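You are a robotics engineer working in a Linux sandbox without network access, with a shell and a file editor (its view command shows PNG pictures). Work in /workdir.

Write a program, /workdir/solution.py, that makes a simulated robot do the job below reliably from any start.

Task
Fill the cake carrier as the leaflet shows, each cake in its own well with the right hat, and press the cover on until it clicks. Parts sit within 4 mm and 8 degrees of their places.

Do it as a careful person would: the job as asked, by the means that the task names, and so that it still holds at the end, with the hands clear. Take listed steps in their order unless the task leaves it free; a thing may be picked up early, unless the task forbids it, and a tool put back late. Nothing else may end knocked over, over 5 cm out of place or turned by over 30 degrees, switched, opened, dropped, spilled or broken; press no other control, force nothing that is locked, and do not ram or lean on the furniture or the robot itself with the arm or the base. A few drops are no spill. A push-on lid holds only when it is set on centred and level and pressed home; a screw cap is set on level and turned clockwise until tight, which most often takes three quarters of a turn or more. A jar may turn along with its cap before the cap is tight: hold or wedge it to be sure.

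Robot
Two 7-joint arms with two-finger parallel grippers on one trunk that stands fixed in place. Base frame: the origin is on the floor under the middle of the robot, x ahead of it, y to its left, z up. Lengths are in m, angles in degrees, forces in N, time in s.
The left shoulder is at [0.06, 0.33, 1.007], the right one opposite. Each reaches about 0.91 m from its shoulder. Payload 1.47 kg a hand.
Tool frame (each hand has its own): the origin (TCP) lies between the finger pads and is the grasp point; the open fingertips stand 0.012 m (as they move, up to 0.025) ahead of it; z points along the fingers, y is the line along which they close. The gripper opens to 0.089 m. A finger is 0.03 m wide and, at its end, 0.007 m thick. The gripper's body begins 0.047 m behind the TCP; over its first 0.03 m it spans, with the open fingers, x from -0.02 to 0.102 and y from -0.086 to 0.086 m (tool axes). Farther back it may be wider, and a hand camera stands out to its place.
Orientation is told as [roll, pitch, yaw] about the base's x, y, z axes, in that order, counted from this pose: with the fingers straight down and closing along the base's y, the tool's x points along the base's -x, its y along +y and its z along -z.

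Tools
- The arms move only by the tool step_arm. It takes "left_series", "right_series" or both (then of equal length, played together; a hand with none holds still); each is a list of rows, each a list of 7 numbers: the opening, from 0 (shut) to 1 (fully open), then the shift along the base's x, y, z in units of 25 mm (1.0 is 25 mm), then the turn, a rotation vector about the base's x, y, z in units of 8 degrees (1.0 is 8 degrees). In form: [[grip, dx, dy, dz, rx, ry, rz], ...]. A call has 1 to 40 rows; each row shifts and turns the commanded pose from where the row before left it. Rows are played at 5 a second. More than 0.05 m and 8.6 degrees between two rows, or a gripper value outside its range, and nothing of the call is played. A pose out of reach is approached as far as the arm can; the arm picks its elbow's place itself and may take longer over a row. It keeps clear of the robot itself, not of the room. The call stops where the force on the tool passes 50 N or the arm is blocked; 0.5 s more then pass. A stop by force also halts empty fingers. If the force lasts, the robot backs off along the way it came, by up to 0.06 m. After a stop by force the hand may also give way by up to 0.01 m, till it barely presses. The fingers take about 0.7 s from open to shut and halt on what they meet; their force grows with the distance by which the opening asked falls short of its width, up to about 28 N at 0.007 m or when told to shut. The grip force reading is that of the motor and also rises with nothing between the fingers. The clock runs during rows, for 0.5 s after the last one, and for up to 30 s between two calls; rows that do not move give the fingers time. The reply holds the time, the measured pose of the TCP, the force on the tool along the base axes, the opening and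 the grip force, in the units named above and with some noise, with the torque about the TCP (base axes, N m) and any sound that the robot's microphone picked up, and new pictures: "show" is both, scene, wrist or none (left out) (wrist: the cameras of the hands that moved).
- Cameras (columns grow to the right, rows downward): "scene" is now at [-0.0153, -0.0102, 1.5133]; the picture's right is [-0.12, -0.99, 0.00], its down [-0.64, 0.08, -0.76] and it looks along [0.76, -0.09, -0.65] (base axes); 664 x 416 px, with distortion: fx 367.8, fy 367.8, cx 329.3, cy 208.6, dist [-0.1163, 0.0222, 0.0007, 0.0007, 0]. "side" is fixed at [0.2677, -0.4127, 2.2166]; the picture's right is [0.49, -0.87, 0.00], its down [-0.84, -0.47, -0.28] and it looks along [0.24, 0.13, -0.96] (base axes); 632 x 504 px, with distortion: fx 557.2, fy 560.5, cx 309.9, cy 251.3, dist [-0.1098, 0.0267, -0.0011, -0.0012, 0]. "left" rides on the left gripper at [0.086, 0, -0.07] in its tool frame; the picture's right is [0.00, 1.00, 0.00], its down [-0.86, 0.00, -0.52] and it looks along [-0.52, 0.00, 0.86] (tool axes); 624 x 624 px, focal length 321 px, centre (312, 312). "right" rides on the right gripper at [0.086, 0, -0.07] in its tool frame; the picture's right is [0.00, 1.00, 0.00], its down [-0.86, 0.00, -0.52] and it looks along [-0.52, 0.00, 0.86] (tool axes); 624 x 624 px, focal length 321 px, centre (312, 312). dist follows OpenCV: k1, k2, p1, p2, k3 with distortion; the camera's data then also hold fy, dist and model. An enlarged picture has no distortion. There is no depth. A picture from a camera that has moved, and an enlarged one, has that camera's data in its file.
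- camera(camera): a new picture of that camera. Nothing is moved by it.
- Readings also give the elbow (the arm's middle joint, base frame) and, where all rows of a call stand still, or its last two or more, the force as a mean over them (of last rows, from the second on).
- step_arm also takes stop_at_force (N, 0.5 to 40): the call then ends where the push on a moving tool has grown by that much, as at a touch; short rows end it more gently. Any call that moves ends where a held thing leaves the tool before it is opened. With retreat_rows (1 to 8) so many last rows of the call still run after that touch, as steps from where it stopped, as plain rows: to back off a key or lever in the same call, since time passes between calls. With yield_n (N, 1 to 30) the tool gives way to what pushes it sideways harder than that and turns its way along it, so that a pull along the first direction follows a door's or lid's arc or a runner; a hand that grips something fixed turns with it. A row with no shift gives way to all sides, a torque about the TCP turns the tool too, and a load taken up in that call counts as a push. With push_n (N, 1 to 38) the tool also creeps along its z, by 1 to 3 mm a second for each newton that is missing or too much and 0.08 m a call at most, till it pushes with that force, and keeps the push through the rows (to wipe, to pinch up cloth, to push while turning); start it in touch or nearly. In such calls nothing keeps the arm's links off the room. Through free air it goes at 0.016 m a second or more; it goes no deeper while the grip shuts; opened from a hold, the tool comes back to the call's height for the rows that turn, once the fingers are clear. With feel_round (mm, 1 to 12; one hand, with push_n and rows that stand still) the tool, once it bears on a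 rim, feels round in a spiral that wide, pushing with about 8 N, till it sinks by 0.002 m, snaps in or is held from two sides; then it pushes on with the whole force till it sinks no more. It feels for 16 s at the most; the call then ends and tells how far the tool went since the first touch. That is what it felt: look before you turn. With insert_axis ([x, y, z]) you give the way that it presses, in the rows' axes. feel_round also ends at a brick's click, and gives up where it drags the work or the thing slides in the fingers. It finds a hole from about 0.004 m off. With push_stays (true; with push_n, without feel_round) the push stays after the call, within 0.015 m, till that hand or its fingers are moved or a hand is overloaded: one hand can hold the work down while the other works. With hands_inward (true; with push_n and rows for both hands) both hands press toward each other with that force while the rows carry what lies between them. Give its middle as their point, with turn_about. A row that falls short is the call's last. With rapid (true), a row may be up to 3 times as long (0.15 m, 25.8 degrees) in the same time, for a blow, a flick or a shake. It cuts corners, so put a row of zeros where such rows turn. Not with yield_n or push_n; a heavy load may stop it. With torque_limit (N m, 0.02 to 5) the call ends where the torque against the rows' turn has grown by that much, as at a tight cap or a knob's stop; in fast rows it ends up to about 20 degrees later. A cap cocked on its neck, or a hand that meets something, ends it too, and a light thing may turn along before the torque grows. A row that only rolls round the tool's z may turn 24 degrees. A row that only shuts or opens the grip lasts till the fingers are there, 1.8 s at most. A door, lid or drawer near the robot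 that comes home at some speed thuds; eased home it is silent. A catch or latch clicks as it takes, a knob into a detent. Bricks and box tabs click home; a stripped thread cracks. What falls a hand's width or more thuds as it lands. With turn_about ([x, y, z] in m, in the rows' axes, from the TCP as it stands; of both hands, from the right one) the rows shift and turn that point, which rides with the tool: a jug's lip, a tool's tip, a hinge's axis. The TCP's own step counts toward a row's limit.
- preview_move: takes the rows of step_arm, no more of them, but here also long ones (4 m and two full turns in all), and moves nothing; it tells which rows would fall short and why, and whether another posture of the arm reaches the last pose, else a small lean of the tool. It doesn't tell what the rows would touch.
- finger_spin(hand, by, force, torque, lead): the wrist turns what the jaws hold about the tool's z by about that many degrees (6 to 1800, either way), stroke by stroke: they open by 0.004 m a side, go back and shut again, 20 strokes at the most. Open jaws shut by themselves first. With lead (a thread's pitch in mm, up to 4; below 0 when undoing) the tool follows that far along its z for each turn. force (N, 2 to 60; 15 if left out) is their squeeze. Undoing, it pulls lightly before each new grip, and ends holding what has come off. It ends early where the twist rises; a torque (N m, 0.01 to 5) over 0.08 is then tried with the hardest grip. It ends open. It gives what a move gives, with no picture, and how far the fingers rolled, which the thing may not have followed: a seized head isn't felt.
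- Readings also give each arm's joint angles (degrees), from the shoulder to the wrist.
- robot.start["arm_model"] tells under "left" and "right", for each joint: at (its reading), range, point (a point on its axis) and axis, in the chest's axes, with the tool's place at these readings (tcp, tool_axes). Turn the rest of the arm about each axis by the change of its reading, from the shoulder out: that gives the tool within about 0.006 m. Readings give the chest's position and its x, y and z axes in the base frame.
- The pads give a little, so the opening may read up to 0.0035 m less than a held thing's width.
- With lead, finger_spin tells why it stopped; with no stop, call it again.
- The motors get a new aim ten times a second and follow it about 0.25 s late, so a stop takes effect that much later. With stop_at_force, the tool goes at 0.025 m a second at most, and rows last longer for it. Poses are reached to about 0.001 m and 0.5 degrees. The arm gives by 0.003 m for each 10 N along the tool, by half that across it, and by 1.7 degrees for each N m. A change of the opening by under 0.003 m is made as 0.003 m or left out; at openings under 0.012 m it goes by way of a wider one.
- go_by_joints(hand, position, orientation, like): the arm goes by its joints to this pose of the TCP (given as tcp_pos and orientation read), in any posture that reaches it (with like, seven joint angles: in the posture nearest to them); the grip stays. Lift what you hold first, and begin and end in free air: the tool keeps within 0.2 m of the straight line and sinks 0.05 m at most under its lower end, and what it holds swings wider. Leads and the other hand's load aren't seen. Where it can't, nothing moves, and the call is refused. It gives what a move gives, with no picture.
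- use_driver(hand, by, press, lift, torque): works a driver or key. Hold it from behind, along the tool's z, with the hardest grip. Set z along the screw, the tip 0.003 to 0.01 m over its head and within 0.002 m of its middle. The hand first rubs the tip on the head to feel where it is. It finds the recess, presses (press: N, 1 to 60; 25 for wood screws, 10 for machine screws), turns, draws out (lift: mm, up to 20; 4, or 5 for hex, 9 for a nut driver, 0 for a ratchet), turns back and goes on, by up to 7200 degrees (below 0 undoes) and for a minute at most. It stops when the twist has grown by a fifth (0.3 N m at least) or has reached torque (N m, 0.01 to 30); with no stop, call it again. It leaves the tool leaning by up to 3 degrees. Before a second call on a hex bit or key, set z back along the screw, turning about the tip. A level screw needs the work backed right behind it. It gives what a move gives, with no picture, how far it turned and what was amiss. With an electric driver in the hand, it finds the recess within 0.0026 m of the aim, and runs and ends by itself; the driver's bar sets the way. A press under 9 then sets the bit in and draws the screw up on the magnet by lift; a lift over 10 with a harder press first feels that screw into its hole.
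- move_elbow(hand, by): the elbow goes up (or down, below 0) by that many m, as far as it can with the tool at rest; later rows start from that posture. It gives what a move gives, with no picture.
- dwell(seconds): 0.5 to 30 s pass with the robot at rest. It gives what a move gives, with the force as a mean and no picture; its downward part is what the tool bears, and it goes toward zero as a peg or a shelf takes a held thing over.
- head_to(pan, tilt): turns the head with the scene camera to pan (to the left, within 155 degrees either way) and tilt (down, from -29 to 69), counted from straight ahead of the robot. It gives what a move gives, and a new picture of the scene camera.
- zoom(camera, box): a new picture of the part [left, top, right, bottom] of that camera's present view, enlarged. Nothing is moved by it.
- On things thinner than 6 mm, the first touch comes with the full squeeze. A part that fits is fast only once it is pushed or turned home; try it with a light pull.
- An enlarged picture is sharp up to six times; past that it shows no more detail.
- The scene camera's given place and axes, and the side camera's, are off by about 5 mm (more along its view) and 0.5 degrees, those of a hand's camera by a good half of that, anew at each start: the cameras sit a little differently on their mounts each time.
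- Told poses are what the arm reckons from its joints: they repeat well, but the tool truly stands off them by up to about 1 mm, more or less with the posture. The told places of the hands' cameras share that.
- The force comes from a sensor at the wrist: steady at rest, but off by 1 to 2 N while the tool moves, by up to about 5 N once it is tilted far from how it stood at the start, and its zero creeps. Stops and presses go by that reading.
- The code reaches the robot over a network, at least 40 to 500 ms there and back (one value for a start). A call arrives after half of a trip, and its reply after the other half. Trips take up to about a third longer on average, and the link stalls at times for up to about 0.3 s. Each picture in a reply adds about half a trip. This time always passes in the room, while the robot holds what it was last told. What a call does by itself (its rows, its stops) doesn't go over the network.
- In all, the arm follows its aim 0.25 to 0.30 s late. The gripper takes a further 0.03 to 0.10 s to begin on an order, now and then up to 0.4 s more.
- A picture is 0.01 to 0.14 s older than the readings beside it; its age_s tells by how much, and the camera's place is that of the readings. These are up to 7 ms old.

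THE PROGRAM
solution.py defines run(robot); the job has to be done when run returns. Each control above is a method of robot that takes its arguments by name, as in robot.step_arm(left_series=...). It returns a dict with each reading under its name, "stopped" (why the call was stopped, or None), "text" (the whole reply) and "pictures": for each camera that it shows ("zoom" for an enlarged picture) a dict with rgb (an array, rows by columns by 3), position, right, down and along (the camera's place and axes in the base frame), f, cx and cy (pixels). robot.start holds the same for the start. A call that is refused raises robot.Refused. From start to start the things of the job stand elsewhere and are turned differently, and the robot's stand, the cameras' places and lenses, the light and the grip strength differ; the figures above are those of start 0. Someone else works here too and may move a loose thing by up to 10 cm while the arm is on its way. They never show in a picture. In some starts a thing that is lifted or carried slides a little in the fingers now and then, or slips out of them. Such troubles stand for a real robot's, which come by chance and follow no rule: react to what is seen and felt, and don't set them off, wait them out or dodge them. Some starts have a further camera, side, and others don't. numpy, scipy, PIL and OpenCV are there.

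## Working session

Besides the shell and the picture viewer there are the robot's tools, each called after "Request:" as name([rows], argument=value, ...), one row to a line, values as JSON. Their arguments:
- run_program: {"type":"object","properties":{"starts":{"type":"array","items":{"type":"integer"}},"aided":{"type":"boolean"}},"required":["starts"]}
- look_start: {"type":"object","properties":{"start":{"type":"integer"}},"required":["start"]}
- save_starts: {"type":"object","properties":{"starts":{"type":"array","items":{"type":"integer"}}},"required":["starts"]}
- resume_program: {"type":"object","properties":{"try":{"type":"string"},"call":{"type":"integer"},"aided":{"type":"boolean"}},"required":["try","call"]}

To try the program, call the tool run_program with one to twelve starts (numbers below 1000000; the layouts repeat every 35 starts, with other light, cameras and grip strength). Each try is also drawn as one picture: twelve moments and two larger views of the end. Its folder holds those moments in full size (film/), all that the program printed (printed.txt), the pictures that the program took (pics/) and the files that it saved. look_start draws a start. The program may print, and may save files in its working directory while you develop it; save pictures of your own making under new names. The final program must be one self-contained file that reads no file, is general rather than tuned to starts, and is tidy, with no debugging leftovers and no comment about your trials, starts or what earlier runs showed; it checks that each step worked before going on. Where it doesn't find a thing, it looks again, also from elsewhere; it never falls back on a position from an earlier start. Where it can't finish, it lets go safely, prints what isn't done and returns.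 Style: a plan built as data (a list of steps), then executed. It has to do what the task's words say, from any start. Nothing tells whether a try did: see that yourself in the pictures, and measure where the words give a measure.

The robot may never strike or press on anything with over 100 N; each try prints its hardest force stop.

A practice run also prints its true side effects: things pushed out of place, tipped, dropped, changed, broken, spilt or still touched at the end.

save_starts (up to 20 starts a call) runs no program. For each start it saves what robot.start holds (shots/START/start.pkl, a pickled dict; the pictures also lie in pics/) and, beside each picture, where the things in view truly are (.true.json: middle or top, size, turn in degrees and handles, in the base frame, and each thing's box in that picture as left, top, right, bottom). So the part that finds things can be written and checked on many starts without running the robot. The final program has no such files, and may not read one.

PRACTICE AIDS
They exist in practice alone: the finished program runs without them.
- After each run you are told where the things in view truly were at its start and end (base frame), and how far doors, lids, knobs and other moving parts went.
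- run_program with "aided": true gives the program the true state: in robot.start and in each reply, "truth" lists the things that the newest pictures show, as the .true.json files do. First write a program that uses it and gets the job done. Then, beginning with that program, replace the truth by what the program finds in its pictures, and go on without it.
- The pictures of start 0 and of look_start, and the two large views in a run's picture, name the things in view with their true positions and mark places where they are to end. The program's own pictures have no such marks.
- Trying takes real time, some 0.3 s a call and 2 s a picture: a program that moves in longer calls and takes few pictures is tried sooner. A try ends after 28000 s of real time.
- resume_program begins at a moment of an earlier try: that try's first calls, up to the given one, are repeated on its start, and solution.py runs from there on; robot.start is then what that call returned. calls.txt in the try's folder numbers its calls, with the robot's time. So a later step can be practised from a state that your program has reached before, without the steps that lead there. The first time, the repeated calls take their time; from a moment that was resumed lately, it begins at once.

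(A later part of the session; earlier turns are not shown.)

```bash
cd /workdir && cat src/e_room.py && cat src/c_things.py
```

```text
# ---------------------------------------------------------------- planning grips

@dataclass(eq=False)
class Grip:
    """The tool's pose in a thing's frame, the openings that go with it and how far it may be rolled."""
    pose: np.ndarray
    width: float
    squeeze: float
    approach: float
    release: float
    roll: float
    cost: float

    def balls(self, placing):
        return np.vstack([hand_balls(self.width), hand_balls(self.release if placing else self.approach)])

    def poses(self, thing, place, placing, leeway=0.0):
        """The tool poses that have this grip on the thing at a place, from above and clear of the deck."""
        poses, balls = place.pose @ symmetries(thing.shape.turns or 36) @ self.pose, self.balls(placing)
        poses = poses[(np.abs(poses[:, 2, 1]) < np.sin(np.radians(self.roll))) & (poses[:, 2, 2] < -0.08)]
        lacking = place.deck - (apply(poses, balls[:, :3])[..., 2] - balls[:, 3]).min(1)
        poses[:, 2, 3] += np.maximum(lacking, 0)
        return poses[lacking < place.sink + leeway + 0.0003]


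def grips(height, jaws, leans, slides=(0.0,), depths=(0.006,), yaw=0, skew=0, cost=0.0, flip=False):
    """Grips on a point of the thing's axis that lies slide off the pads' middle and depth behind their tips.

    leans maps each lean to its cost; later slides and depths cost more than earlier ones.
    With flip, each also comes with the camera on the other side.
    """
    return [Grip(shift(z=height) @ turn(X, skew) @ tool(yaw, lean) @ shift(-slide, 0, depth - tip_ahead(jaws[0]))
                 @ turn(Z, half_turn), *jaws, cost + extra + 0.12 * i + 0.2 * j)
            for lean, extra in leans.items() for i, slide in enumerate(slides) for j, depth in enumerate(depths)
            for half_turn in (0, 180)[:1 + flip]]


# The width held; the openings to squeeze, to approach and to let go; the greatest roll.
TAB_ENDS = (0.06, 0, 0.08, 0.075, 5)
TAB_FACES = (0.013, 0, 0.04, 0.03, 5)
HANDLE = (0.016, 0, 0.046, 0.04, 8)
HANDLE_ASKEW = (0.019, 0, 0.046, 0.04, 50)
CAKE = (0.045, 0.043, 0.066, 0.06, 13)
BAND = (0.024, 0.018, 0.038, 0.036, 25)
BAND_TIGHT = (0.024, 0.018, 0.032, 0.032, 35)
CONE = (0.015, 0.008, 0.028, 0.026, 35)
PICK = (0.003, 0, 0.012, 0.012, 45)
# Grips that cost this much serve only to fetch a thing out of a place where no other grip gets at it.
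AWKWARD = 6
GRIPS = {
    "insert": grips(0.034, TAB_ENDS, {10: 0, 25: 0, 35: 0.05, 45: 0.2}, yaw=90)
    + grips(0.034, TAB_FACES, {0: 0, 20: 0, 35: 0.05, 45: 0.2}),
    "cover": grips(0.136, HANDLE, {0: 0, 15: 0.1, 30: 0.4, 45: 1.2})
    + [grip for skew in (-36, -25, 25, 36)
       for grip in grips(0.136, HANDLE_ASKEW, {0: 0, 25: 0.2}, depths=(0.008,), skew=skew, cost=AWKWARD)],
    "cake": grips(0.029, CAKE, {10: 0, 25: 0, 35: 0.1, 45: 0.3, 70: 1}, (-0.002, -0.007), (0.006, 0.004)),
    "hat": grips(0.0045, BAND, {66: 0, 72: 0, 78: 0.05}, (-0.004, -0.007, -0.01), (0.004, 0.002))
    + grips(0.0065, BAND, {60: 0.2, 72: 0}, (-0.012,), (0.004,), cost=0.3)
    + grips(0.0045, BAND, {92: 0, 105: 0, 120: 0.1, 135: 0.3}, (0.0, 0.008), (0.005, 0.0025), flip=True)
    + grips(0.0045, BAND, {92: 0, 105: 0}, (-0.01,), (0.003,), cost=0.3, flip=True)
    + grips(0.023, CONE, {60: 0, 90: 0, 110: 0}, (-0.013,), (0.004,), cost=2, flip=True)
    + grips(-0.009, PICK, {92: 0, 105: 0, 120: 0.1, 135: 0.2}, (0.009,), (0.003,), cost=2, flip=True)
    + grips(0.0045, BAND_TIGHT, dict.fromkeys(range(45, 140, 15), 0), (0, 0.008, -0.008, 0.013, -0.013), (0.002,),
            cost=AWKWARD, flip=True),
}


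@dataclass
class Reach:
    """A hand at a thing: the tool's pose, and the arm's posture when it hovers above that."""
    hand: Hand
    grip: Grip
    pose: np.ndarray
    posture: np.ndarray
    cost: float


@dataclass
class Place:
    """Where a thing is or is to go: the fingers stay above the deck and may let it sink the last bit."""
    pose: np.ndarray
    deck: float = TABLE_Z
    sink: float = 0.0
    host: Thing = None
    rise: float = 0.08


class Room:
    """The table with the things on it, and the ways to take hold of them."""

    def __init__(self, table, hands):
        self.table, self.hands = table, hands
        self.things, self.tried, self.kept_free = [], [], []

    def partner(self, hand):
        return next(one for one in self.hands if one is not hand)

    def boxes(self, hand, height=0.0, berth=0.045):
        """The table, barred up to a height above it, then the wall, the trunk and the other arm with a berth."""
        other = self.partner(hand)
        points, radii = other.balls(other.home[None], hand_balls(FULL_WIDTH))
        boxes = [(self.table @ shift(0.375, 0, -0.1), (0.375, 0.6, 0.1 + height), 0),
                 (self.table @ shift(0, 1.114, 0), (2, 0.5, 2), 0),
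                 (shift(-0.3, 0, 0.6), (0.46, 0.5, 0.16), 0), (shift(-0.15, 0, 1), (0, 0, 0.6), 0.05)]
        boxes += [(shift(*point), (0, 0, 0), radius + berth) for point, radius in zip(points[0], radii)]
        if not self.things:
            boxes += [(self.table @ shift(0.375, 0, 0), (0.375, 0.6, 0.15), 0),
                      (self.table @ shift(0.62, 0.15, 0), (0.22, 0.4, 0.35), 0)]
        return boxes

    def others(self, *skip):
        return [part for thing in self.things if thing not in skip for part in thing.boxes()]

    def reach(self, hand, thing, grip, place, placing, like=None):
        """The best way for a hand to have this grip on the thing at a place.

        With like, an earlier choice is brought up to date: the tool keeps about that turn and the margins are eased.
        """
        leeway = 0.0 if like is None else 0.0015
        poses, balls = grip.poses(thing, place, placing, 2 * leeway), grip.balls(placing)
        poses = poses[norm(apply(poses, [-Arm.HAND * Z])[:, 0] - hand.shoulder) < 0.72]
        turned = np.zeros(len(poses)) if like is None else angle(poses, like)
        poses, turned = poses[turned < 16], turned[turned < 16]
        best = Reach(hand, grip, None, None, np.inf)
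        if not len(poses):
            return best
        boxes = self.boxes(hand) + self.others(thing, place.host) + (place.host.boxes()[1:] if place.host else [])
        near, points = Solids(boxes[1:]), apply(poses, balls[:, :3])
        gaps = np.min([near.gap(points + Z * lift, balls[:, 3]) for lift in (0, 0.012, 0.03, 0.055)], 0)
        outward = unit((poses[:, :3, 3] - hand.shoulder) * (1, 1, 0))
        costs = 2 * np.exp(-np.abs(gaps) / 0.003) + 3 * poses[:, 2, 1] ** 2 + grip.cost + turned / 30
        costs += 4 * max(-hand.side * place.pose[1, 3] - 0.12, 0)
        order = np.argsort(costs - (poses[:, :3, 2] * outward).sum(1) - 0.2 * (poses[:, :3, 0] * outward).sum(1))
        solids, tried = Solids(boxes), 0
        for k in order[gaps[order] > 0.0012 - leeway][:8]:
            low, strain = hand.posture(poses[k], balls, solids, bare=True)
            if low is not None:
                high, more = hand.posture(shift(z=place.rise) @ poses[k], balls, solids, low, 1.0, bare=True)
                cost = costs[k] + (strain + more) / 2
                if cost < best.cost:
                    best = Reach(hand, grip, poses[k], high, cost)
                tried += high is not None
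            if tried == 2:
                break
        return best

    def reaches(self, thing, place, placing, dearest=AWKWARD):
        """All that is feasible of the hands and grips, cheapest first; what was tried before costs more."""
        found = [self.reach(hand, thing, grip, place, placing)
                 for hand in self.hands for grip in GRIPS[thing.kind] if grip.cost < dearest]
        for one, old in itertools.product(found, self.tried):
            one.cost += (one.hand is old.hand) * (0.1 + 0.2 * (angle(one.grip.pose, old.grip.pose) < 3))
        return sorted((one for one in found if one.cost < np.inf), key=lambda one: one.cost)

    def hampers(self, coming, thing):
        """Whether something that is yet to come would meet a thing on its way down, or leave no grip for it."""
        balls, here = carried(thing.pose, thing.balls()), Place(thing.pose)
        if Solids(coming.boxes()).gap(balls[:, :3] - np.outer((0, 0.015, 0.03), Z)[:, None], balls[:, 3]).min() < 0.001:
            return True
        if norm(coming.middle - thing.middle) > 0.16:
            return False
        self.things.append(coming)
        shut_in = not self.reaches(thing, here, False)
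        self.things.pop()
        return shut_in and self.transfer(thing, None)[1] is not None

    def spots(self, thing, towards):
        """Free places on the bare table, those with room round them and near a point first."""
        rest, balls = thing.shape.rests[0][0], thing.balls()
        rest = rest if thing.kind == "hat" else np.eye(4)
        centres = apply(self.table, grid(np.arange(0.07, 0.5, 0.04), np.arange(-0.52, 0.5, 0.04), 0))
        yaws = {"cake": [0], "hat": np.arange(0, 360, 30)}.get(thing.kind, np.arange(0, 180, 30))
        poses = np.array([planar(x, y, yaw) @ rest for x, y, _ in centres for yaw in yaws])
        points = apply(poses, balls[:, :3])
        gaps = Solids(self.others(thing) + self.kept_free).gap(points, balls[:, 3])
        on_table = np.abs(apply(inverse(self.table), points.reshape(-1, 3)) - (0.375, 0, 0)) < (0.34, 0.56, 1)
        fine = (gaps > 0.015) & on_table.reshape(len(poses), -1).all(1)
        order = np.argsort(norm(poses[:, :2, 3] - towards[:2]) - 6 * gaps)
        sink = 0.008 if thing.kind == "hat" else 0.002
        return [Place(poses[k], sink=sink) for k in order[fine[order]]]

    def viewpoint(self, point, distance, leans):
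        """The hand and the posture that have a camera on a point most easily."""
        options = []
        for hand in self.hands:
            solids = Solids(self.boxes(hand, 0.1) + self.others())
            for (rank, lean), aside in itertools.product(enumerate(leans), (0, 25, -25)):
                yaw = heading(point - hand.shoulder) + aside
                place = point + apply(turn(Z, yaw) @ turn(Y, -lean - 8), [Z * distance])[0]
                posture, cost = hand.posture(camera_pose(place, yaw, lean), hand_balls(FULL_WIDTH), solids)
                options.append((cost + rank + 0.3 * hand.parked, hand, posture))
        return min(options, key=lambda option: option[0])[1:]

    def transfer(self, thing, goal):
        """How to pick a thing up and where to put it: (cost, reach, place), at the goal or at a spot on the way."""
        easy = self.best_transfer(thing, goal, AWKWARD)
        return easy if easy[1] else self.best_transfer(thing, goal, np.inf)

    def best_transfer(self, thing, goal, dearest):
        picks = self.reaches(thing, Place(thing.pose), False, dearest)
        if not picks:
            return np.inf, None, None
        finals = self.reaches(thing, goal, True) if goal else []
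        options = [(pick.cost + final.cost, pick, goal) for pick in picks for final in finals
                   if (pick.hand, pick.grip) == (final.hand, final.grip)]
        direct = min(options, key=lambda option: option[0], default=(np.inf, None, None))
        if direct[0] < 5 or (goal and not finals):
            return direct
        options, spots = [direct], self.spots(thing, (goal.pose if goal else thing.pose)[:3, 3])
        for k, spot in enumerate(spots[:1000]):
            if not k:
                picks = varied(pick for pick in picks if len(pick.grip.poses(thing, spot, True)))
                finals = varied(final for final in finals if len(final.grip.poses(thing, Place(spot.pose), False)))
            onward = min((final.cost + self.reach(final.hand, thing, final.grip, Place(spot.pose), False).cost
                          for final in finals), default=np.inf if goal else 0)
            if onward < 7 and picks:
                cost, pick = min(((pick.cost + self.reach(pick.hand, thing, pick.grip, spot, True).cost, pick)
                                  for pick in picks), key=lambda option: option[0])
                if cost < np.inf:
                    options.append((2 + onward + cost / 2, pick, spot))
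            if len(options) > 6:
                break
        return min(options, key=lambda option: option[0])


def varied(reaches):
    """The cheapest of each hand and turn of the grip among reaches sorted by cost."""
    kinds = {}
    for one in reaches:
        kinds.setdefault((one.hand, *np.round(one.grip.pose[:3, :3], 2).ravel()), one)
    return list(kinds.values())[:8]

# ---------------------------------------------------------------- the things: shapes and looks

FLAVOURS = ("chocolate", "red velvet", "lemon")
HAT_COLOURS = ("pink", "green", "blue")
FLOOR = 0.004
WELLS = grid((-0.076, 0, 0.076), (-0.04, 0.04), 0)
CAKE_TOP = 0.046
HAT_LYING = shift(0, 0, 0.0142) @ turn(Y, 103.3)
HAT_BAND = np.vstack([ring(0.0125, z, 48) for z in (0, 0.009)])
LEAFLET_SHEET = shift(0, 0, 0.0057) @ turn(Y, 30) @ frame(np.array([-Y, Z, -X]).T)
LEAFLET_PLAN = LEAFLET_SHEET @ shift(0.1265, 0.064, 0)
PLAN_SCALE = 0.55
LEVEL_SLACK = (0.004, 0.004, 0.0001, 0.02, 0.02, 2)
# The printed colours, as logarithms of their red, green and blue against the paper's.
INKS = {"chocolate": (-1.01, -1.1, -1.14), "red velvet": (-0.54, -1.03, -1.06), "lemon": (-0.11, -0.36, -0.87),
        "pink": (-0.48, -0.87, -0.67), "green": (-1.04, -0.67, -0.97), "blue": (-1.05, -0.81, -0.51)}


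def corners(a, b, zs):
    return grid((-a, a), (-b, b), zs)


def radial(lift=0.0):
    return unit(ring(1, lift))


def cone_radius(z):
    return 0.0123 - (z - 0.009) * 0.341


def ball(centre, radius):
    return np.vstack([ring(radius * np.cos(a), radius * np.sin(a), 16) for a in np.linspace(-1.4, 1.4, 9)]) + centre


def box(a, b, bottom, top, x=0.0, y=0.0):
    return shift(x, y, (bottom + top) / 2), (a, b, (top - bottom) / 2), 0.0


def bead(z, radius):
    return shift(0, 0, z), (0, 0, 0), radius


@dataclass
class Shape:
    """What a kind of thing looks like, how it may rest on the table and what room it takes."""
    edges: list
    rests: list
    turns: int
    boxes: list
    slack: tuple = LEVEL_SLACK
    squash: float = 0.0


def base_shape(colour):
    rim = np.vstack([outline(0.1165, 0.081, 0.02), outline(0.122, 0.086, 0.004)])
    probes = [("teal", 1, rim), ("teal", -1, outline(0.136, 0.1, 0.004)), ("wood", -1, outline(0.09, 0.055, 0.004))]
    hull = np.vstack([corners(0.1254, 0.0894, (0, 0.005)), corners(0.118, 0.0823, 0.022)])
    walls = [box(0.003, 0.084, 0, 0.022, x=x) for x in (-0.117, 0.117)]
    walls += [box(0.12, 0.003, 0, 0.022, y=y) for y in (-0.081, 0.081)]
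    return Shape([Edge("teal", hull)], [(np.eye(4), probes)], 2, walls + [box(0.126, 0.09, 0, FLOOR)])


def insert_shape(colour):
    plate = np.vstack([grid((-0.106, -0.038, 0.038, 0.106), np.linspace(-0.07, 0.07, 7), 0.016),
                       grid((-0.076, 0, 0.076), (-0.072, 0.072), 0.016)])
    holes = np.vstack([ring(0.014, 0.016, 6) + well for well in WELLS])
    probes = [("white", 1, plate), ("white", -0.7, holes), ("white", -0.3, outline(0.124, 0.088, 0.016))]
    edges = [Edge("white", ring(0.0244, z) + well, radial() * way, 1)
             for well in WELLS for z, way in ((0.017, 1), (0.014, -1))]
    return Shape(edges + [Edge("white", corners(0.1142, 0.0782, (0.014, 0.017)))], [(np.eye(4), probes)], 2,
                 [box(0.114, 0.078, 0, 0.017), box(0.03, 0.007, 0.017, 0.042)])


def cover_shape(colour):
    bars = [(0.1211, 0.1234), (-0.0873, 0.0873)], [(-0.1234, 0.1234), (0.0847, 0.0873)]
    edges = [Edge("pale teal", grid(*bar, (0, 0.006)) * (way, way, 1)) for bar in bars for way in (1, -1)]
    probes = [("pale teal", 0.7, outline(0.122, 0.086, 0.003)), ("teal", -0.7, outline(0.108, 0.072, 0.003)),
              ("teal", 0.6, grid(np.linspace(-0.045, 0.045, 7), 0, 0.136)),
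              ("teal", -0.4, outline(0.065, 0.025, 0.136))]
    return Shape(edges + [Edge("teal", corners(0.0494, 0.0077, (0.1305, 0.141)))], [(np.eye(4), probes)], 2,
                 [box(0.123, 0.087, 0, 0.112), box(0.05, 0.008, 0.112, 0.142)])


def cake_shape(colour):
    profile = [(0.021, 0), (0.0253, 0.026), (0.0259, 0.03), (0.0244, 0.034)]
    body = np.vstack([ring(r, z, 32) for r, z in profile])
    edges = [Edge(colour, body, np.outer(body[:, 2] == 0, -Z)), Edge("cream", ring(0.0023, 0.0431), None, 1)]
    upright = [(colour, 1, ring(0.0228, 0.033, 16)), (colour, -0.5, ring(0.012, 0.042, 8)),
               ("cream", 0.4, ring(0.015, 0.042, 8)), (colour, -0.4, ring(0.038, 0.033, 16))]
    toppled = [(colour, 0.9, grid(0, (-0.017, 0, 0.017), (0.005, 0.016, 0.027))),
               ("cream", 0.3, grid(0, (-0.008, 0, 0.008), 0.043)),
               (colour, -0.6, np.vstack([grid(0, (-0.036, 0.036), (0, 0.03)), grid(0, 0, (-0.015, 0.046))]))]
    rests = [(shift(0, 0, FLOOR), upright), (shift(0, 0, 0.015) @ turn(Y, 33), upright),
             (shift(0, 0, 0.021) @ turn(Y, 81), toppled)]
    bun = shift(0, 0, 0.025), (0.0045, 0.0045, 0), 0.021
    return Shape(edges, rests, 0, [bun], (0.004, 0.004, 0.002, 6, 6, 6), 0.115)


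def hat_shape(colour):
    flank = radial(0.341)
    stripes = ((0.009, 1), (0.016, -1), (0.0182, 1), (0.026, -1), (0.0282, 1))
    cone = np.vstack([ring(cone_radius(z), z) for z in (0.009, 0.039)])
    edges = [Edge(colour, ring(cone_radius(z) + 0.00013, z), flank, -side) for z, side in stripes]
    edges += [Edge(colour, cone, np.vstack([flank, flank])), Edge("white", ball(Z * 0.0439, 0.0041))]
    body = np.vstack([grid(0, (-0.007, 0, 0.007), 0.014), grid(0, (-0.003, 0.003), 0.023), grid(0, 0, 0.033)])
    beside = np.vstack([grid(0, (-0.018, 0.018), (0.01, 0.02)), grid(0, (-0.012, 0.012), 0.035), grid(0, 0, -0.006)])
    lying = [(colour, 1.2, body), ("white", 0.3, grid(0, 0, 0.043)), (colour, -0.8, beside)]
    upright = [(colour, 1.2, ring(0.0095, 0.014, 8)), ("white", 0.3, grid(0, 0, 0.043)),
               (colour, -0.8, ring(0.024, 0.02, 8))]
    rests = [(HAT_LYING, lying), (shift(0, 0, 0.011) @ turn(Y, 62), lying), (shift(0, 0, 0.03), upright),
             (shift(0, 0, FLOOR + CAKE_TOP), upright)]
    beads = [bead(0.005, 0.0131), bead(0.021, 0.0085), bead(0.033, 0.005), bead(0.044, 0.0042), bead(-0.013, 0.003)]
    return Shape(edges, rests, 0, beads, (0.004, 0.004, 0.003, 15, 15, 15))


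def block_shape(colour):
    holes = grid(np.linspace(-0.12, 0.12, 6), 0, 0.024)
    probes = [("block", 0.5, grid(np.linspace(-0.134, 0.134, 12), (-0.018, 0, 0.018), 0.024)),
              ("block", -0.3, outline(0.152, 0.038, 0.024, 0.02)), ("speck", 1, holes)]
    edges = [Edge("block", corners(0.14, 0.025, (0, 0.024)))]
    return Shape(edges, [(np.eye(4), probes)], 2, [box(0.14, 0.025, 0, 0.024)])


def sheet_shape(colour):
    probes = [("paper", 1, outline(0.122, 0.06, 0.004, 0.015)), ("paper", -1, outline(0.142, 0.08, 0.004, 0.015))]
    return Shape([Edge("paper", corners(0.129, 0.0665, 0.004))], [(np.eye(4), probes)], 2,
                 [box(0.135, 0.073, 0, 0.004)])


def leaflet_shape(colour):
    paper = apply(LEAFLET_SHEET, grid(np.linspace(-0.2, 0.2, 11), (0.005, 0.138), 0))
    around = np.vstack([grid(np.linspace(-0.2, 0.2, 11), -0.015, 0), grid((-0.225, 0.225), (0.02, 0.06, 0.1), 0)])
    probes = [("white", 0.6, paper), ("white", -0.6, apply(LEAFLET_SHEET, around)),
              ("teal", 0.6, apply(LEAFLET_PLAN, outline(0.066, 0.046, 0))),
              ("teal", -0.6, apply(LEAFLET_PLAN, outline(0.05, 0.03, 0)))]
    edges = [Edge("white", apply(LEAFLET_SHEET, grid((-0.21, 0.21), (0, 0.297), 0))),
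             Edge("teal", apply(LEAFLET_PLAN, corners(0.0695, 0.0495, 0)))]
    sheet = LEAFLET_SHEET @ shift(0, 0.1485, -0.004), (0.21, 0.15, 0.006), 0.0
    return Shape(edges, [(np.eye(4), probes)], 1, [sheet, box(0.08, 0.21, 0, 0.03, x=0.075)],
                 (0.006, 0.006, 0.002, 0.3, 1, 3))


SHAPES = {"base": base_shape, "insert": insert_shape, "cover": cover_shape, "cake": cake_shape, "hat": hat_shape,
          "block": block_shape, "sheet": sheet_shape, "leaflet": leaflet_shape}


class Thing:
    def __init__(self, kind, colour="", pose=None):
        self.kind, self.colour, self.pose = kind, colour, pose
        self.shape, self.share = SHAPES[kind](colour), 0.0

    def __str__(self):
        return f"{self.colour} {self.kind}".strip()

    @property
    def middle(self):
        return apply(self.pose, [Z * self.shape.boxes[0][0][2, 3]])[0]

    def boxes(self):
        return [(self.pose @ pose, half, pad) for pose, half, pad in self.shape.boxes]

    def balls(self):
        """Balls (x, y, z, radius) in the thing's own frame that mark out its room."""
        parts = []
        for pose, half, pad in self.shape.boxes:
            points = apply(pose, grid(*(np.linspace(-h, h, int(np.ceil(2 * h / 0.03)) + 1) for h in half)))
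            parts.append(np.c_[points, np.full(len(points), pad)])
        return np.vstack(parts)

    def hull(self):
        balls = self.balls()
        return apply(self.pose, (balls[:, None, :3] + (balls[:, None, 3:] + 0.001) * ball(0, 1)[::3]).reshape(-1, 3))

    def measure(self, views, slack=None):
        """Move the thing to where it fits the pictures best; gives the share of its edges that they show."""
        for reach in (0.008, 0.003):
            self.pose, self.share = fit(views, self.shape.edges, self.pose, slack or self.shape.slack,
                                        np.geomspace(reach, 0.001, 4))
        if not self.shape.turns:
            self.pose = squared(self.pose)
        if self.kind == "hat":
            above = apply(self.pose, HAT_BAND)[:, 2].min() - TABLE_Z
            sight = self.pose[:3, 3] - views[-1].eye
            if abs(above) < 0.003:
                self.pose = shift(*(-sight * above / sight[2])) @ self.pose
        return self.share

    def candidates(self, views, centre, half, count):
        """The likeliest poses in a rectangle of the table, as (score, pose), best first."""
        small = self.shape.turns == 0
        cell, apart = (0.003, 0.025) if small else (0.004, 0.08)
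        found = []
        for rest, probes in self.shape.rests:
            yaws = np.arange(0, 360 / max(self.shape.turns, 1), 15 if small else 3)
            yaws = [0] if small and tilt(rest) < 1 else yaws
            probes = [(colour, weight, apply(rest, points)) for colour, weight, points in probes]
            score, yaw, place = sweep(views, probes, centre, half, cell, yaws)
            for _ in range(count):
                best = np.unravel_index(score.argmax(), score.shape)
                found.append((score[best], planar(*place[best], yaw[best]) @ rest))
                score[norm(place - place[best]) < apart] = -9
        return sorted(found, key=lambda one: -one[0])


def find_table(view):
    """The table's frame: its origin in the middle of the near edge, its x away from the robot."""
    def rim(inset):
        return np.vstack([grid(inset, np.linspace(-0.58, 0.58, 30), 0),
                          grid(np.linspace(0.02, 0.45, 15), (inset - 0.6, 0.6 - inset), 0)])

    probes = [("wood", side, np.vstack([rim(side * 0.005), rim(side * 0.02)])) for side in (1, -1)]
    score, yaw, place = sweep([view], probes, (0.4, -0.05), (0.25, 0.3), 0.004, np.arange(-15, 15.1, 0.5))
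    best = np.unravel_index(score.argmax(), score.shape)
    return planar(*place[best], yaw[best]), score[best]


def find(views, kind, colour, centre, half, count=1):
    """Up to count things of one kind and colour in a rectangle of the table, the surest first."""
    trials = []
    for score, pose in Thing(kind, colour).candidates(views, centre, half, count + 1):
        if score > 0.4:
            thing = Thing(kind, colour, pose)
            trials.append((thing.measure(views) + score / 3, thing))
    found = []
    for _, thing in sorted(trials, key=lambda trial: -trial[0]):
        if all(norm(thing.middle - other.middle) > 0.02 for other in found):
            found.append(thing)
    return found[:count]


def read_leaflet(view, leaflet):
    """The flavour and the hat that the leaflet's view from above shows in each well, or None if it is unclear."""
    pose, share = fit([view], leaflet.shape.edges[1:], leaflet.pose, leaflet.shape.slack)

    def colours(points):
        return sample(view.rgb, view.project(apply(pose @ LEAFLET_PLAN, points * PLAN_SCALE))[None])[0] + 1

    def ink(well, radii, names):
        seen = np.log(colours(np.vstack([ring(r, 0) for r in radii]) + well).mean(0) / paper)
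        name = min(names, key=lambda name: norm(seen - INKS[name]))
        return name if norm(seen - INKS[name]) < 0.3 else None

    paper = np.median(colours(grid((-0.038, 0.038), (-0.06, -0.04, 0.04, 0.06), 0)), 0)
    recipe = [(ink(well, (0.0215, 0.023), FLAVOURS), ink(well, (0.006, 0.008, 0.01), HAT_COLOURS)) for well in WELLS]
    return recipe if share > 0.7 and all(map(all, recipe)) else None
```

```bash
cd /workdir && cat src/a_geom.py src/b_view.py devtail.py dd.py stats.py
```

```text
"""Fill a cake carrier as its leaflet shows and press the cover on.

Poses are 4 x 4 matrices in the base frame, lengths are in m and angles in degrees.
"""
import functools
import itertools
from dataclasses import dataclass, replace

import cv2
import numpy as np
from scipy.spatial.transform import Rotation

# ---------------------------------------------------------------- geometry

X, Y, Z = np.eye(3)
TABLE_Z = 0.74
FINGERS_DOWN = np.diag([-1.0, 1.0, -1.0, 1.0])


def frame(axes=np.eye(3), origin=(0, 0, 0)):
    pose = np.eye(4)
    pose[:3, :3], pose[:3, 3] = axes, origin
    return pose


def shift(x=0.0, y=0.0, z=0.0):
    return frame(origin=(x, y, z))


def turn(axis, degrees):
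    return frame(Rotation.from_rotvec(np.asarray(axis) * degrees, degrees=True).as_matrix())


def planar(x, y, yaw, z=TABLE_Z):
    return shift(x, y, z) @ turn(Z, yaw)


@functools.cache
def symmetries(count):
    return np.array([turn(Z, 360 * k / count) for k in range(count)])


def apply(pose, points):
    """Points (n x 3) carried by one pose or by a stack of poses."""
    return np.asarray(points, float) @ np.swapaxes(pose[..., :3, :3], -1, -2) + pose[..., None, :3, 3]


def inverse(pose):
    return np.linalg.inv(pose)


def norm(v):
    return np.linalg.norm(v, axis=-1)


def unit(v):
    return v / norm(v)[..., None]


def heading(v):
    return np.degrees(np.arctan2(v[1], v[0]))


def tilt(pose):
    return np.degrees(np.arccos(np.clip(pose[2, 2], -1, 1)))


def angle(a, b):
    """The turn between poses, or between a stack of poses and one."""
    trace = (a[..., :3, :3] * b[:3, :3]).sum((-1, -2))
    return np.degrees(np.arccos(np.clip((trace - 1) / 2, -1, 1)))


def squared(pose):
    """The pose turned about its own z till its y is level."""
    return planar(*pose[:2, 3], heading(pose[:, 2]), pose[2, 3]) @ turn(Y, tilt(pose))


def tool(yaw, lean):
    """The hand's turn with the fingers leaning towards yaw and its camera on the side of yaw."""
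    return turn(Z, yaw) @ turn(Y, -lean) @ FINGERS_DOWN @ turn(Z, 180)


def grid(xs, ys, zs):
    return np.array(list(itertools.product(*map(np.atleast_1d, (xs, ys, zs)))), float)


def ring(radius, z, count=24):
    a = np.arange(count) * 2 * np.pi / count
    return np.stack([radius * np.cos(a), radius * np.sin(a), np.full(count, z)], 1)


def outline(a, b, z, step=0.03):
    """Points round a rectangle with the half sides a and b."""
    xs, ys = (np.linspace(-h, h, int(2 * h / step) + 2) for h in (a, b))
    return np.vstack([grid(xs, (-b, b), z), grid((-a, a), ys[1:-1], z)])


# ---------------------------------------------------------------- pictures

# Ranges of log(red / green), of log(blue / green) and of brightness, and the softness of the first two.
COLOURS = {
    "wood": ((0.05, 0.4), (-0.7, -0.24), (60, 999), 0.07),
    "block": ((0.19, 0.32), (-0.6, -0.3), (90, 999), 0.035),
    "teal": ((-9, -0.25), (-0.42, 0.1), (20, 999), 0.12),
    "pale teal": ((-9, -0.08), (-0.45, 0.1), (20, 999), 0.06),
    "white": ((-0.1, 0.07), (-0.21, 0.12), (80, 999), 0.04),
    "cream": ((-0.02, 0.135), (-0.45, -0.1), (110, 999), 0.03),
    "paper": ((0.02, 0.125), (-0.34, -0.17), (80, 999), 0.02),
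    "dark": ((-9, 9), (-9, 9), (-99, 75), 0.1),
    "chocolate": ((0.1, 0.62), (-0.8, -0.1), (-99, 85), 0.06),
    "red velvet": ((0.72, 9), (-0.8, 0.25), (20, 999), 0.15),
    "lemon": ((0.0, 0.65), (-9, -0.68), (60, 999), 0.12),
    "pink": ((0.3, 0.95), (-0.08, 0.6), (45, 999), 0.1),
    "green": ((-9, -0.15), (-9, -0.42), (25, 999), 0.12),
    "blue": ((-9, -0.08), (0.15, 9), (25, 999), 0.1),
}


def within(value, limits, soft):
    return np.clip(np.minimum(value - limits[0], limits[1] - value) / (2 * soft) + 0.5, 0, 1)


def likeness(rgb, colour):
    """How well colours match a named one, from 0 to 1."""
    redness, blueness, brightness, soft = COLOURS[colour]
    r, g, b = np.moveaxis(rgb + 8, -1, 0)
    return (within(np.log(r / g), redness, soft) * within(np.log(b / g), blueness, soft)
            * within(np.maximum(np.maximum(r, g), b) - 8, brightness, 20))


def specks(rgb):
    """Where small dark spots lie on wood, from 0 to 1."""
    around = cv2.medianBlur(np.uint8(np.clip(rgb, 0, 255)), 9).astype(np.float32)
    depth = 1 - (rgb[..., 0] + 8) / (around[..., 0] + 8)
    return cv2.dilate(np.clip(depth * 5 - 0.75, 0, 1) * likeness(around, "wood"), np.ones((5, 5)))


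def wood_gains(picture):
    """The gains that give the table top its standard colour."""
    pixels = np.asarray(picture["rgb"], np.float32)[::4, ::4].reshape(-1, 3)
    pixels = pixels[pixels[:, 1] > 60]
    warmth = (pixels[:, 0] - pixels[:, 2]) / (pixels[:, 0] + pixels[:, 2])
    level = np.percentile(warmth, 88)
    for _ in range(4):
        wood = np.abs(warmth - level) < 0.05
        level = np.median(warmth[wood])
    return np.float32((170, 142, 92)) / np.median(pixels[wood], 0)


def sample(image, pixels):
    at = np.clip(pixels - 0.5, -10, 5000).astype(np.float32)
    return cv2.remap(image, at[..., 0], at[..., 1], cv2.INTER_LINEAR)


class View:
    """A colour-corrected picture with its camera and a mask of where it shows the room."""

    def __init__(self, picture, gains):
        self.rgb = np.asarray(picture["rgb"], np.float32) * gains
        axes = np.array([picture[name] for name in ("right", "down", "along")]).T
        self.pose = frame(axes, picture["position"])
        self.tool = None
        self.focal = np.array([picture["f"], picture.get("fy", picture["f"])])
        self.centre = np.array([picture["cx"], picture["cy"]])
        self.dist = picture.get("dist")
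        self.open = np.ones(self.rgb.shape[:2], np.float32)
        self.maps = {}

    @property
    def eye(self):
        return self.pose[:3, 3]

    def project(self, points):
        local = (points - self.eye) @ self.pose[:3, :3]
        xy = local[..., :2] / np.maximum(local[..., 2:], 1e-4)
        if self.dist is not None:
            r2 = np.minimum((xy ** 2).sum(-1, keepdims=True), 2.0)
            xy = xy * (1 + self.dist[0] * r2 + self.dist[1] * r2 ** 2)
        return xy * self.focal + self.centre

    def hide(self, points):
        """Mask out what a convex body covers."""
        pixels = np.clip(self.project(points), -3000, 3000).astype(np.int32)
        cv2.fillConvexPoly(self.open, cv2.convexHull(pixels), 0)

    def colour(self, name):
        if name not in self.maps:
            self.maps[name] = specks(self.rgb) if name == "speck" else likeness(self.rgb, name)
        return self.maps[name]


def sweep(views, probes, centre, half, cell, yaws):
    """Slide and turn probes (colour, weight, points) over the table; gives score, yaw and place for each cell."""
    reach = int(max(norm(points[:, :2]).max() for _, _, points in probes) / cell) + 2
    nx, ny = (2 * int(h / cell) + 1 for h in half)
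    xs = centre[0] + (np.arange(nx + 2 * reach) - reach - nx // 2) * cell
    ys = centre[1] + (np.arange(ny + 2 * reach) - reach - ny // 2) * cell
    plane = np.stack([*np.meshgrid(xs, ys, indexing="ij"), np.zeros((len(xs), len(ys)))], -1)
    probes = [(name, weight, points, np.round(points[:, 2] / cell) * cell) for name, weight, points in probes]
    layers = {}
    for z in {z for *_, heights in probes for z in heights}:
        pixels = [view.project(plane + Z * (TABLE_Z + z)) for view in views]
        seen = [sample(view.open, at) for view, at in zip(views, pixels)]
        for name in {name for name, *_, heights in probes if z in heights}:
            total = sum(sample(view.colour(name), at) * s for view, at, s in zip(views, pixels, seen))
            layers[name, z] = total / np.maximum(sum(seen), 1)
    best, best_yaw = np.full((nx, ny), -9, np.float32), np.zeros((nx, ny))
    for yaw in yaws:
        score = np.zeros((nx, ny), np.float32)
        for name, weight, points, heights in probes:
            cells = np.rint(apply(turn(Z, yaw), points)[:, :2] / cell).astype(int) + reach
            part = np.zeros_like(score)
            for (i, j), z in zip(cells, heights):
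                part += layers[name, z][i:i + nx, j:j + ny]
            score += part * (weight / len(points))
        best_yaw[score > best] = yaw
        best = np.maximum(best, score)
    return best, best_yaw, plane[reach:-reach, reach:-reach, :2]


@dataclass
class Edge:
    """The border of a colour: the outline of convex points, or (with a side) a loop through them.

    With normals, only the stretches whose surface faces the camera count.
    """
    colour: str
    points: np.ndarray
    normals: np.ndarray = None
    side: int = 0

    def trace(self, view, pose):
        """Points along the border as the view shows it, and the picture's directions out of the colour."""
        placed = apply(pose, self.points)
        pixels = view.project(placed)
        a = np.arange(len(pixels)) if self.side else cv2.convexHull(np.float32(pixels), returnPoints=False)[:, 0]
        b = np.roll(a, -1)
        lengths = norm(pixels[b] - pixels[a]) + 1e-9
        if self.normals is not None:
            facing = (unit(view.eye - placed) * (self.normals @ pose[:3, :3].T)).sum(1)
            lengths *= facing[a] + facing[b] > (0.2 if self.side else -0.3)
        ends = np.cumsum(lengths)
        count = int(min(ends[-1] / 3, 100))
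        along = (np.arange(count) + 0.5) * ends[-1] / max(count, 1)
        k = np.searchsorted(ends, along)
        rest = ((ends[k] - along) / lengths[k])[:, None]
        way = (pixels[b] - pixels[a])[k] / lengths[k, None]
        points = rest * self.points[a[k]] + (1 - rest) * self.points[b[k]]
        return points, way[:, ::-1] * (1, -1) * (self.side or 1)

    def match(self, view, pose, reach):
        """For each visible point: the point, its direction, where its border is (NaN if nowhere), metres a pixel."""
        points, out = self.trace(view, pose)
        pixels = view.project(apply(pose, points))
        if len(points):
            shown = sample(view.open, pixels[:, None] + out[:, None] * np.c_[[-2, 2]]).min(1) > 0.99
            points, out, pixels = points[shown], out[shown], pixels[shown]
        if not len(points):
            return None
        scale = norm(apply(pose, points) - view.eye) / view.focal[0]
        span = int(max(reach / scale.mean(), 2)) + 3
        offsets = np.arange(-span, span + 1.0)
        across = pixels[:, None] + out[:, None] * offsets[:, None]
        rgb, inside = sample(view.rgb, across), sample(view.colour(self.colour), across)
        falls = np.maximum(inside[:, :-4], inside[:, 1:-3]) - np.minimum(inside[:, 3:-1], inside[:, 4:])
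        contrast = norm(rgb[:, 2:] - rgb[:, :-2])
        strength = np.sqrt(contrast[:, 1:-1]) * np.maximum(falls, 0) * (1 - 0.4 * np.abs(offsets[2:-2]) / span)
        rows, best = np.arange(len(points)), strength.argmax(1)
        before, peak, after = (contrast[rows, best + i] for i in range(3))
        fine = np.clip((after - before) / np.maximum(2 * (2 * peak - before - after), 1e-3), -0.7, 0.7)
        found = np.where((falls[rows, best] > 0.25) & (peak > 8), offsets[best + 2] + fine, np.nan)
        return points, out, (pixels * out).sum(1) + found, scale


def fit(views, edges, pose, slack, reaches=(0.006, 0.004, 0.002, 0.001), axes=np.eye(3)):
    """Move a pose until its edges lie on those in the pictures; gives the pose and the share of edges found.

    slack says how far it may go: along three axes (m) and about them (degrees).
    """
    def moved(step):
        step = step * slack
        spin = Rotation.from_rotvec(axes @ step[3:], degrees=True).as_matrix()
        return frame(spin @ pose[:3, :3], pose[:3, 3] + axes @ step[:3])

    def misses(step):
        at = moved(step)
        return np.concatenate([((view.project(apply(at, points)) * out).sum(1) - border) * scale
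                               for view, points, out, border, scale in matches])

    step, share = np.zeros(6), 0.0
    for reach in reaches:
        found = [(view, edge.match(view, moved(step), reach)) for view in views for edge in edges]
        matches = [(view, *match) for view, match in found if match]
        if not matches:
            return pose, 0.0
        noise = np.concatenate([match[-1] for match in matches]) + 0.0003
        for tolerance in np.geomspace(reach, reach / 3, 4):
            miss = misses(step)
            good = np.isfinite(miss)
            slopes = np.stack([(misses(step + 0.01 * one) - miss) / 0.01 for one in np.eye(6)], 1)[good]
            weights = (1 / (1 + (miss / np.maximum(tolerance, noise / 2)) ** 2) ** 2 / noise ** 2)[good]
            normal = slopes.T * weights
            step -= np.linalg.solve(normal @ slopes + np.eye(6), normal @ miss[good] + step)
        share = np.mean(np.abs(np.nan_to_num(misses(step), nan=1.0)) < 1.2 * noise)
    return moved(step), share

# ======================= DEV instrumentation
import pickle as _pk, time as _tm, traceback as _tb, os as _os
np.set_printoptions(precision=4,suppress=True,linewidth=170)
_LOG=open('log.txt','w',buffering=1); _T={'truth':[],'t':0,'n':0,'v':0}
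def log(*a): print(f"[{_T['n']} {_T['t']:.0f}s]",*a,file=_LOG)
_print=print
def print(*a,**k):
    if 'file' in k: return _print(*a,**k)
    _print(f"[{_T['n']} {_T['t']:.0f}s]",*a); log('PRINT',*a)
class _Proxy:
    def __init__(s,r): s._r=r; s.start=r.start; s.Refused=r.Refused
    def __getattr__(s,n):
        f=getattr(s._r,n)
        def g(**k):
            r=f(**k); _T['n']+=1; _T['t']=r.get('time_s',_T['t'])
            if r.get('truth'):
                _T['truth']=r['truth']; K=_T.setdefault('K',{})
                for t in r['truth']:
                    if t['name'].split()[-1] in('cover','base','block','sheet','leaflet'):
                        if t['name'] in K and norm(np.subtract(K[t['name']],t['centre']))>.006 and not _T.get('last'): log('  MOVED',t['name'],K[t['name']],t['centre'])
                        K[t['name']]=t['centre']
            h=[l for l in r['text'].split('\n') if 'heard' in l]
            if r.get('stopped') or h: log('  !',n,str(r.get('stopped'))[:110],h,[r.get(x+'_contact_force') for x in('left','right')])
            return r
        return g
_NM={'base':'carrier base','insert':'insert','cover':'cover','block':'block','cake':'cake','hat':'hat pick','leaflet':'leaflet','sheet':'sheet'}
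_U={'base':.011,'insert':.021,'cover':.071,'block':.012,'cake':.023,'hat':.016,'leaflet':0,'sheet':.002}
def _err(th):
    c=apply(th.pose,[[0,0,_U[th.kind]]])[0]; T=[t for t in _T['truth'] if _NM[th.kind] in t['name'] and th.colour in t['name']]
    s=f"{th} q{th.share:.2f} at {c.round(3)} tilt {tilt(th.pose):.0f}"
    if T:
        t=min(T,key=lambda t:norm(c-t['centre'])); s+=f" err {((c-t['centre'])*1000).round(1)} ttilt {t['tilt']}"
        if th.shape.turns==2: s+=f" dyaw {(heading(th.pose[:,0])-t['yaw']+45)%90-45:.1f}"
    return s
def _save(view,th,tag):
    _T['v']+=1; im=np.ascontiguousarray(np.clip(view.rgb*(0.6+0.4*view.open[...,None]),0,255).astype(np.uint8))
    for e in th.shape.edges:
        p,_=e.trace(view,th.pose)
        if len(p):
            for u in view.project(apply(th.pose,p)):
                if np.abs(u).max()<2000: cv2.circle(im,(int(u[0]),int(u[1])),1,(255,0,255),-1)
    _os.makedirs('v',exist_ok=True); n=f"v/{_T['n']:04d}_{tag}_{str(th).replace(' ','_')}"
    cv2.imwrite(n+'.jpg',im[:,:,::-1])
    _pk.dump(dict(rgb=np.clip(view.rgb,0,255).astype(np.uint8),pose=view.pose,tool=view.tool,focal=view.focal,centre=view.centre,open=view.open.astype(np.uint8),thing=(th.kind,th.colour,th.pose),truth=_T['truth']),open(n+'.pkl','wb'))
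def _wrap(cls,name,after=None,before=None):
    f=getattr(cls,name)
    def g(s,*a,**k):
        if before: before(s,*a,**k)
        r=f(s,*a,**k)
        if after: after(r,s,*a,**k)
        return r
    setattr(cls,name,g)
def _d(p): return f"{p.hand.name} lean {tilt(p.grip.pose@FINGERS_DOWN):.0f} w{p.grip.width} cost {p.cost:.1f} tool-tilt {tilt(p.pose@FINGERS_DOWN):.0f}" if p and p.cost<np.inf else 'NONE'
def _sees(r,s,view,th,slack=None): log('  sees',r,_err(th)); _save(view,th,'sees' if r else 'MISS')
_wrap(Job,'sees',_sees)
_wrap(Job,'search',lambda r,s,*a,**k:[log('  found',_err(t)) for t in r])
_wrap(Job,'read_recipe',lambda r,s,*a:log('recipe',r))
_wrap(Job,'survey',None,lambda s:log('SURVEY'))
_wrap(Job,'review',None,lambda s:log('REVIEW'))
_wrap(Job,'let_go',None,lambda s:log('LET GO'))
def _dump(s,tag): _os.makedirs('st',exist_ok=True); _pk.dump(dict(table=s.room.table,things=[(t.kind,t.colour,t.pose) for t in s.room.things],homes={n:h.home for n,h in s.hands.items()},joints={n:h.joints for n,h in s.hands.items()},plan=[(x.kind,x.colour,s.plan.index(x.host) if x.host else None,x.seat,s.room.things.index(x.thing) if x.thing in s.room.things else None) for x in s.plan],start={k:v for k,v in s.robot.start.items()} if tag=='insert' else None),open(f"st/{_T['n']:04d}_{tag}.pkl",'wb'))
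_wrap(Job,'do',None,lambda s,st:(log('DO',st),_dump(s,st.kind)))
_wrap(Room,'transfer',lambda r,s,th,goal:log(f'  transfer {th} {th.middle.round(3)} {r[0]:.1f}',_d(r[1]),'' if r[2] is goal or r[2] is None else f'via {r[2].pose[:3,3].round(3)}'))
_wrap(Hand,'lower',lambda r,s,pose,f:log(f"  lower short {r*1000:.1f} xy {((s.pose-pose)[:2,3]*1000).round(1)} ang {angle(s.pose,pose):.1f} F {s.read('contact_force')} w {s.read('width')}"))
_wrap(Hand,'calibrate',lambda r,s,p:log('  calib',s.name,((s.mount-s.told_mount)[:3,3]*1000).round(1),s.gains))
_wrap(Job,'release',None,lambda s,a:s.load.thing.kind=='cover' and log('  release w',s.load.hand.read('width')))
_wrap(Job,'set_aside',None,lambda s,t:log('SET ASIDE',t))
_wrap(Job,'holding',lambda r,s:(not r) and log('  NOT HOLDING',s.load.hand.read('width'),s.load.hand.read('finger_force')))
def _go(r,s,q,splits=4):
    if splits==4 and np.abs(s.joints-q).max()>.15: log('  POSTURE OFF',s.name,np.degrees(q).round(),np.degrees(s.joints-q).round())
_wrap(Hand,'go',_go)
_wrap(Arm,'route',lambda r,s,*a:len(a)>4 and log('  route eased',s.name,len(r),a[4]))
def _cu(r,s,hand,th): _T['view']=r
_wrap(Job,'close_up',_cu)
def _mh0(s): _T['g']=s.load.grip.pose
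def _mh(r,s):
    L=s.load; d=inverse(L.grip.pose)@_T['g']; c=lambda g:apply(inverse(g),[[0,0,_U[L.thing.kind]]])[0]
    log('  hold',r,_err(L.thing),'shift',((c(L.grip.pose)-c(_T['g']))*1000).round(1),Rotation.from_matrix(d[:3,:3]).as_rotvec(degrees=True).round(1),'w',L.hand.read('width'),L.hand.read('finger_force')); _save(_T['view'],L.thing,'hold' if r else 'MISShold')
_wrap(Job,'measure_hold',_mh,_mh0)
_find=find
def find(views,kind,colour,centre,half,count=1):
    r=_find(views,kind,colour,centre,half,count)
    if half[0]<.1:
        log('  closer',colour,kind,np.round(centre,3),[_err(t) for t in r])
        _save(views[0],r[0] if r else Thing(kind,colour,shift(*centre)),'closer')
    else: log('  guesses',colour,kind,[(t.middle.round(3).tolist(),round(float(t.share),2)) for t in r])
    return r
_ft=find_table
def find_table(v):
    r=_ft(v); log('table',r[0][:3,3],r[1]); return r
_run=run
def run(robot):
    t=_tm.time()
    try: _run(_Proxy(robot))
    except Exception: _print(_tb.format_exc()[-1500:])
    _print(f"calls {_T['n']} sim {_T['t']:.0f}s real {_tm.time()-t:.0f}s cpu {_tm.process_time():.0f}s")
TRIES=int(3)
import pickle,glob,time,sys,os
import numpy as np, cv2
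np.set_printoptions(precision=4,suppress=True,linewidth=170)
for _f in sorted(glob.glob('/workdir/src/*.py')): exec(compile(open(_f).read(),_f,'exec'))
exec(open('/workdir/dl.py').read().replace('    import __main__ as M\n','').replace('M.View','View2').replace('M.',''))
def pads(w,P=(0.0072,0.015,0.0015,0)):
    th,xw,ch,dz=P; tip=tip_ahead(w)+dz; h=w/2
    side=np.array([(-xw,h,tip-.034),(-xw,h,tip-ch),(-xw+ch,h,tip),(xw-ch,h,tip),(xw,h+.002,tip-.0004),(xw,h+th,tip-.0004),(xw,h+th,tip-.016)])
    return [Edge('dark',side*(1,s,1)) for s in(1,-1)]
_V=View
def View2(pic,g,c=np.eye(4)):
    v=_V(pic,g); v.pose=c@v.pose; return v
def cal(d,hand,tags=('insert','base','hat','cover','cake','s0','s1','s2','s3')):
    vs=[]
    for sh in d['shots']:
        if sh['hand']==hand and sh['tag'] in tags: vs.append(View2(sh['pic'],wood_gains(sh['pic']),inverse(sh['pose']))); w=sh['width']
    return fit(vs,pads(w),np.eye(4),(.004,.004,.004,.3,.3,.3),reaches=(.01,.006,.003,.0015,.001))[0]
def prep(d,bias=(-.00125,0,.00205)):
    C={h:cal(d,h)@shift(*bias) for h in('left','right')}
    G={h:np.mean([wood_gains(sh['pic']) for sh in d['shots'] if sh['hand']==h and sh['tag'][0]=='s'],0) for h in C}
    for sh in d['shots']:
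        T=sh['pose']; v=sh['v']=View2(sh['pic'],G[sh['hand']],T@inverse(C[sh['hand']])@inverse(T))
        w=sh['width']/2; tip=tip_ahead(2*w)
        for s in(1,-1):
            v.hide(apply(T,grid((-.017,.017),(s*(w-.001),s*(w+.014)),(tip+.001,tip-.05))))
            v.hide(apply(T,np.vstack([grid((-.017,.022),(s*(w+.001),s*(w+.03)),tip-.037),grid((-.017,.022),(s*.012,s*.1),-.058)])))
        v.hide(apply(T,grid((-.03,.027),(-.1,.1),(-.046,-.06))))
def load(only=None):
    D=fixed(only)
    for d in D.values(): prep(d)
    return D
def tpose(t): return planar(*t['centre'][:2],t['yaw'],t['centre'][2]-t['size'][2]/2)
def views(d,*tags): return [x['v'] for x in d['shots'] if x['tag'] in tags]
def truths(d,name): return [t for t in d['truth'] if name in t['name']]
def over(v,P,rad,items,size=380,gain=1.0):
    """items: (edges,pose,col)"""
    P=np.array(P,float); im=np.ascontiguousarray(np.clip(crop(v,v.rgb*gain,P,rad,size),0,255).astype(np.uint8))
    u=v.project(P); k=rad*v.focal[0]/norm(P-v.eye)
    for E,p,col in items:
        for e in E:
            pts,_=e.trace(v,p)
            if len(pts):
                for x in (v.project(apply(p,pts))-u)*size/2/k+size/2: cv2.circle(im,(int(x[0]),int(x[1])),0,col,-1)
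    return im
SURVEYS=[0,1,2,3,5,6,7,8,9,11,12,13,14,18]
def each(L=SURVEYS):
    for s in L: yield s,load((s,))[s]
def lv(f):
    d=pickle.load(open(f,'rb')); v=View.__new__(View); v.rgb=d['rgb'].astype(np.float32); v.pose=d['pose']; v.tool=d['tool']; v.focal=d['focal']; v.centre=d['centre']; v.open=d['open'].astype(np.float32); v.dist=None; v.maps={}
    return v,Thing(*d['thing']),d['truth']
class FakeRobot:
    class Refused(Exception): pass
    def __init__(s,start): s.start=start
def state(f):
    d=pickle.load(open(f,'rb')); st=d['start'] or pickle.load(open(sorted(glob.glob(os.path.dirname(f)+'/*insert.pkl'))[0],'rb'))['start']
    job=Job(FakeRobot(st)); job.room.table=d['table']; job.room.things=[Thing(*t) for t in d['things']]
    for n,h in job.hands.items():
        h.home=d['homes'][n]; h.q=d['joints'][n]
    for k,c,host,seat,th in d['plan']:
        job.plan.append(Step(k,c,job.plan[host] if host is not None else None,seat,job.room.things[th] if th is not None else None))
    return job
def truth(s):
    import json
    T={}
    for f in glob.glob(f'shots/{s}/pics/*.true.json')+glob.glob(f'shots/{s}/*.true.json'):
        d=json.load(open(f)); d=d if isinstance(d,list) else d.get('things',d)
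        for t in d: T[t['name'],tuple(t['centre'])]=t
    return list(T.values())
import re,sys,glob,numpy as np
from collections import defaultdict
np.set_printoptions(precision=1,suppress=True,linewidth=170)
R=defaultdict(list); ev=[]
for f in sorted(sum((glob.glob(f'runs/{a}*/log.txt') for a in sys.argv[1:]),[])):
    kind=None; hold=False; L=open(f).read().split('\n')
    for i,l in enumerate(L):
        m=re.search(r'DO .*?(\w+)$',l)
        if m: kind=m[1]
        m=re.search(r'(hold|sees) (True|False) .*?(\w+) q([\d.]+) .*?tilt (\d+)(?: err \[(.*?)\] ttilt (\d+))?',l)
        if m:
            k=f"{m[1]} {m[3]} {'lie' if int(m[5])>40 else 'up'}"
            if m[2]=='True': R[k].append([float(m[4])*100,*(map(float,m[6].split()) if m[6] else [np.nan]*3),int(m[5])-int(m[7]) if m[7] else np.nan])
            else: ev.append((f[5:-8],l[:150]))
        m=re.search(r'lower short (\S+)',l)
        if m and float(m[1])>2: ev.append((f[5:-8],kind,l[:110]))
        if 'POSTURE' in l or ('!' in l and 'force on the tool changed' not in l and 'snap' not in l): ev.append((f[5:-8],kind,l[:190]))
        if 'snap' in l: R['snap force'].append([float(x) for x in re.findall(r'-?[\d.]+',l[l.rindex('[['):])])
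for k,x in sorted(R.items()):
    x=np.array(x); print(k,len(x),'min',np.nanmin(x,0),'med',np.nanmedian(x,0),'max',np.nanmax(x,0))
for e in ev: print(*e)
```

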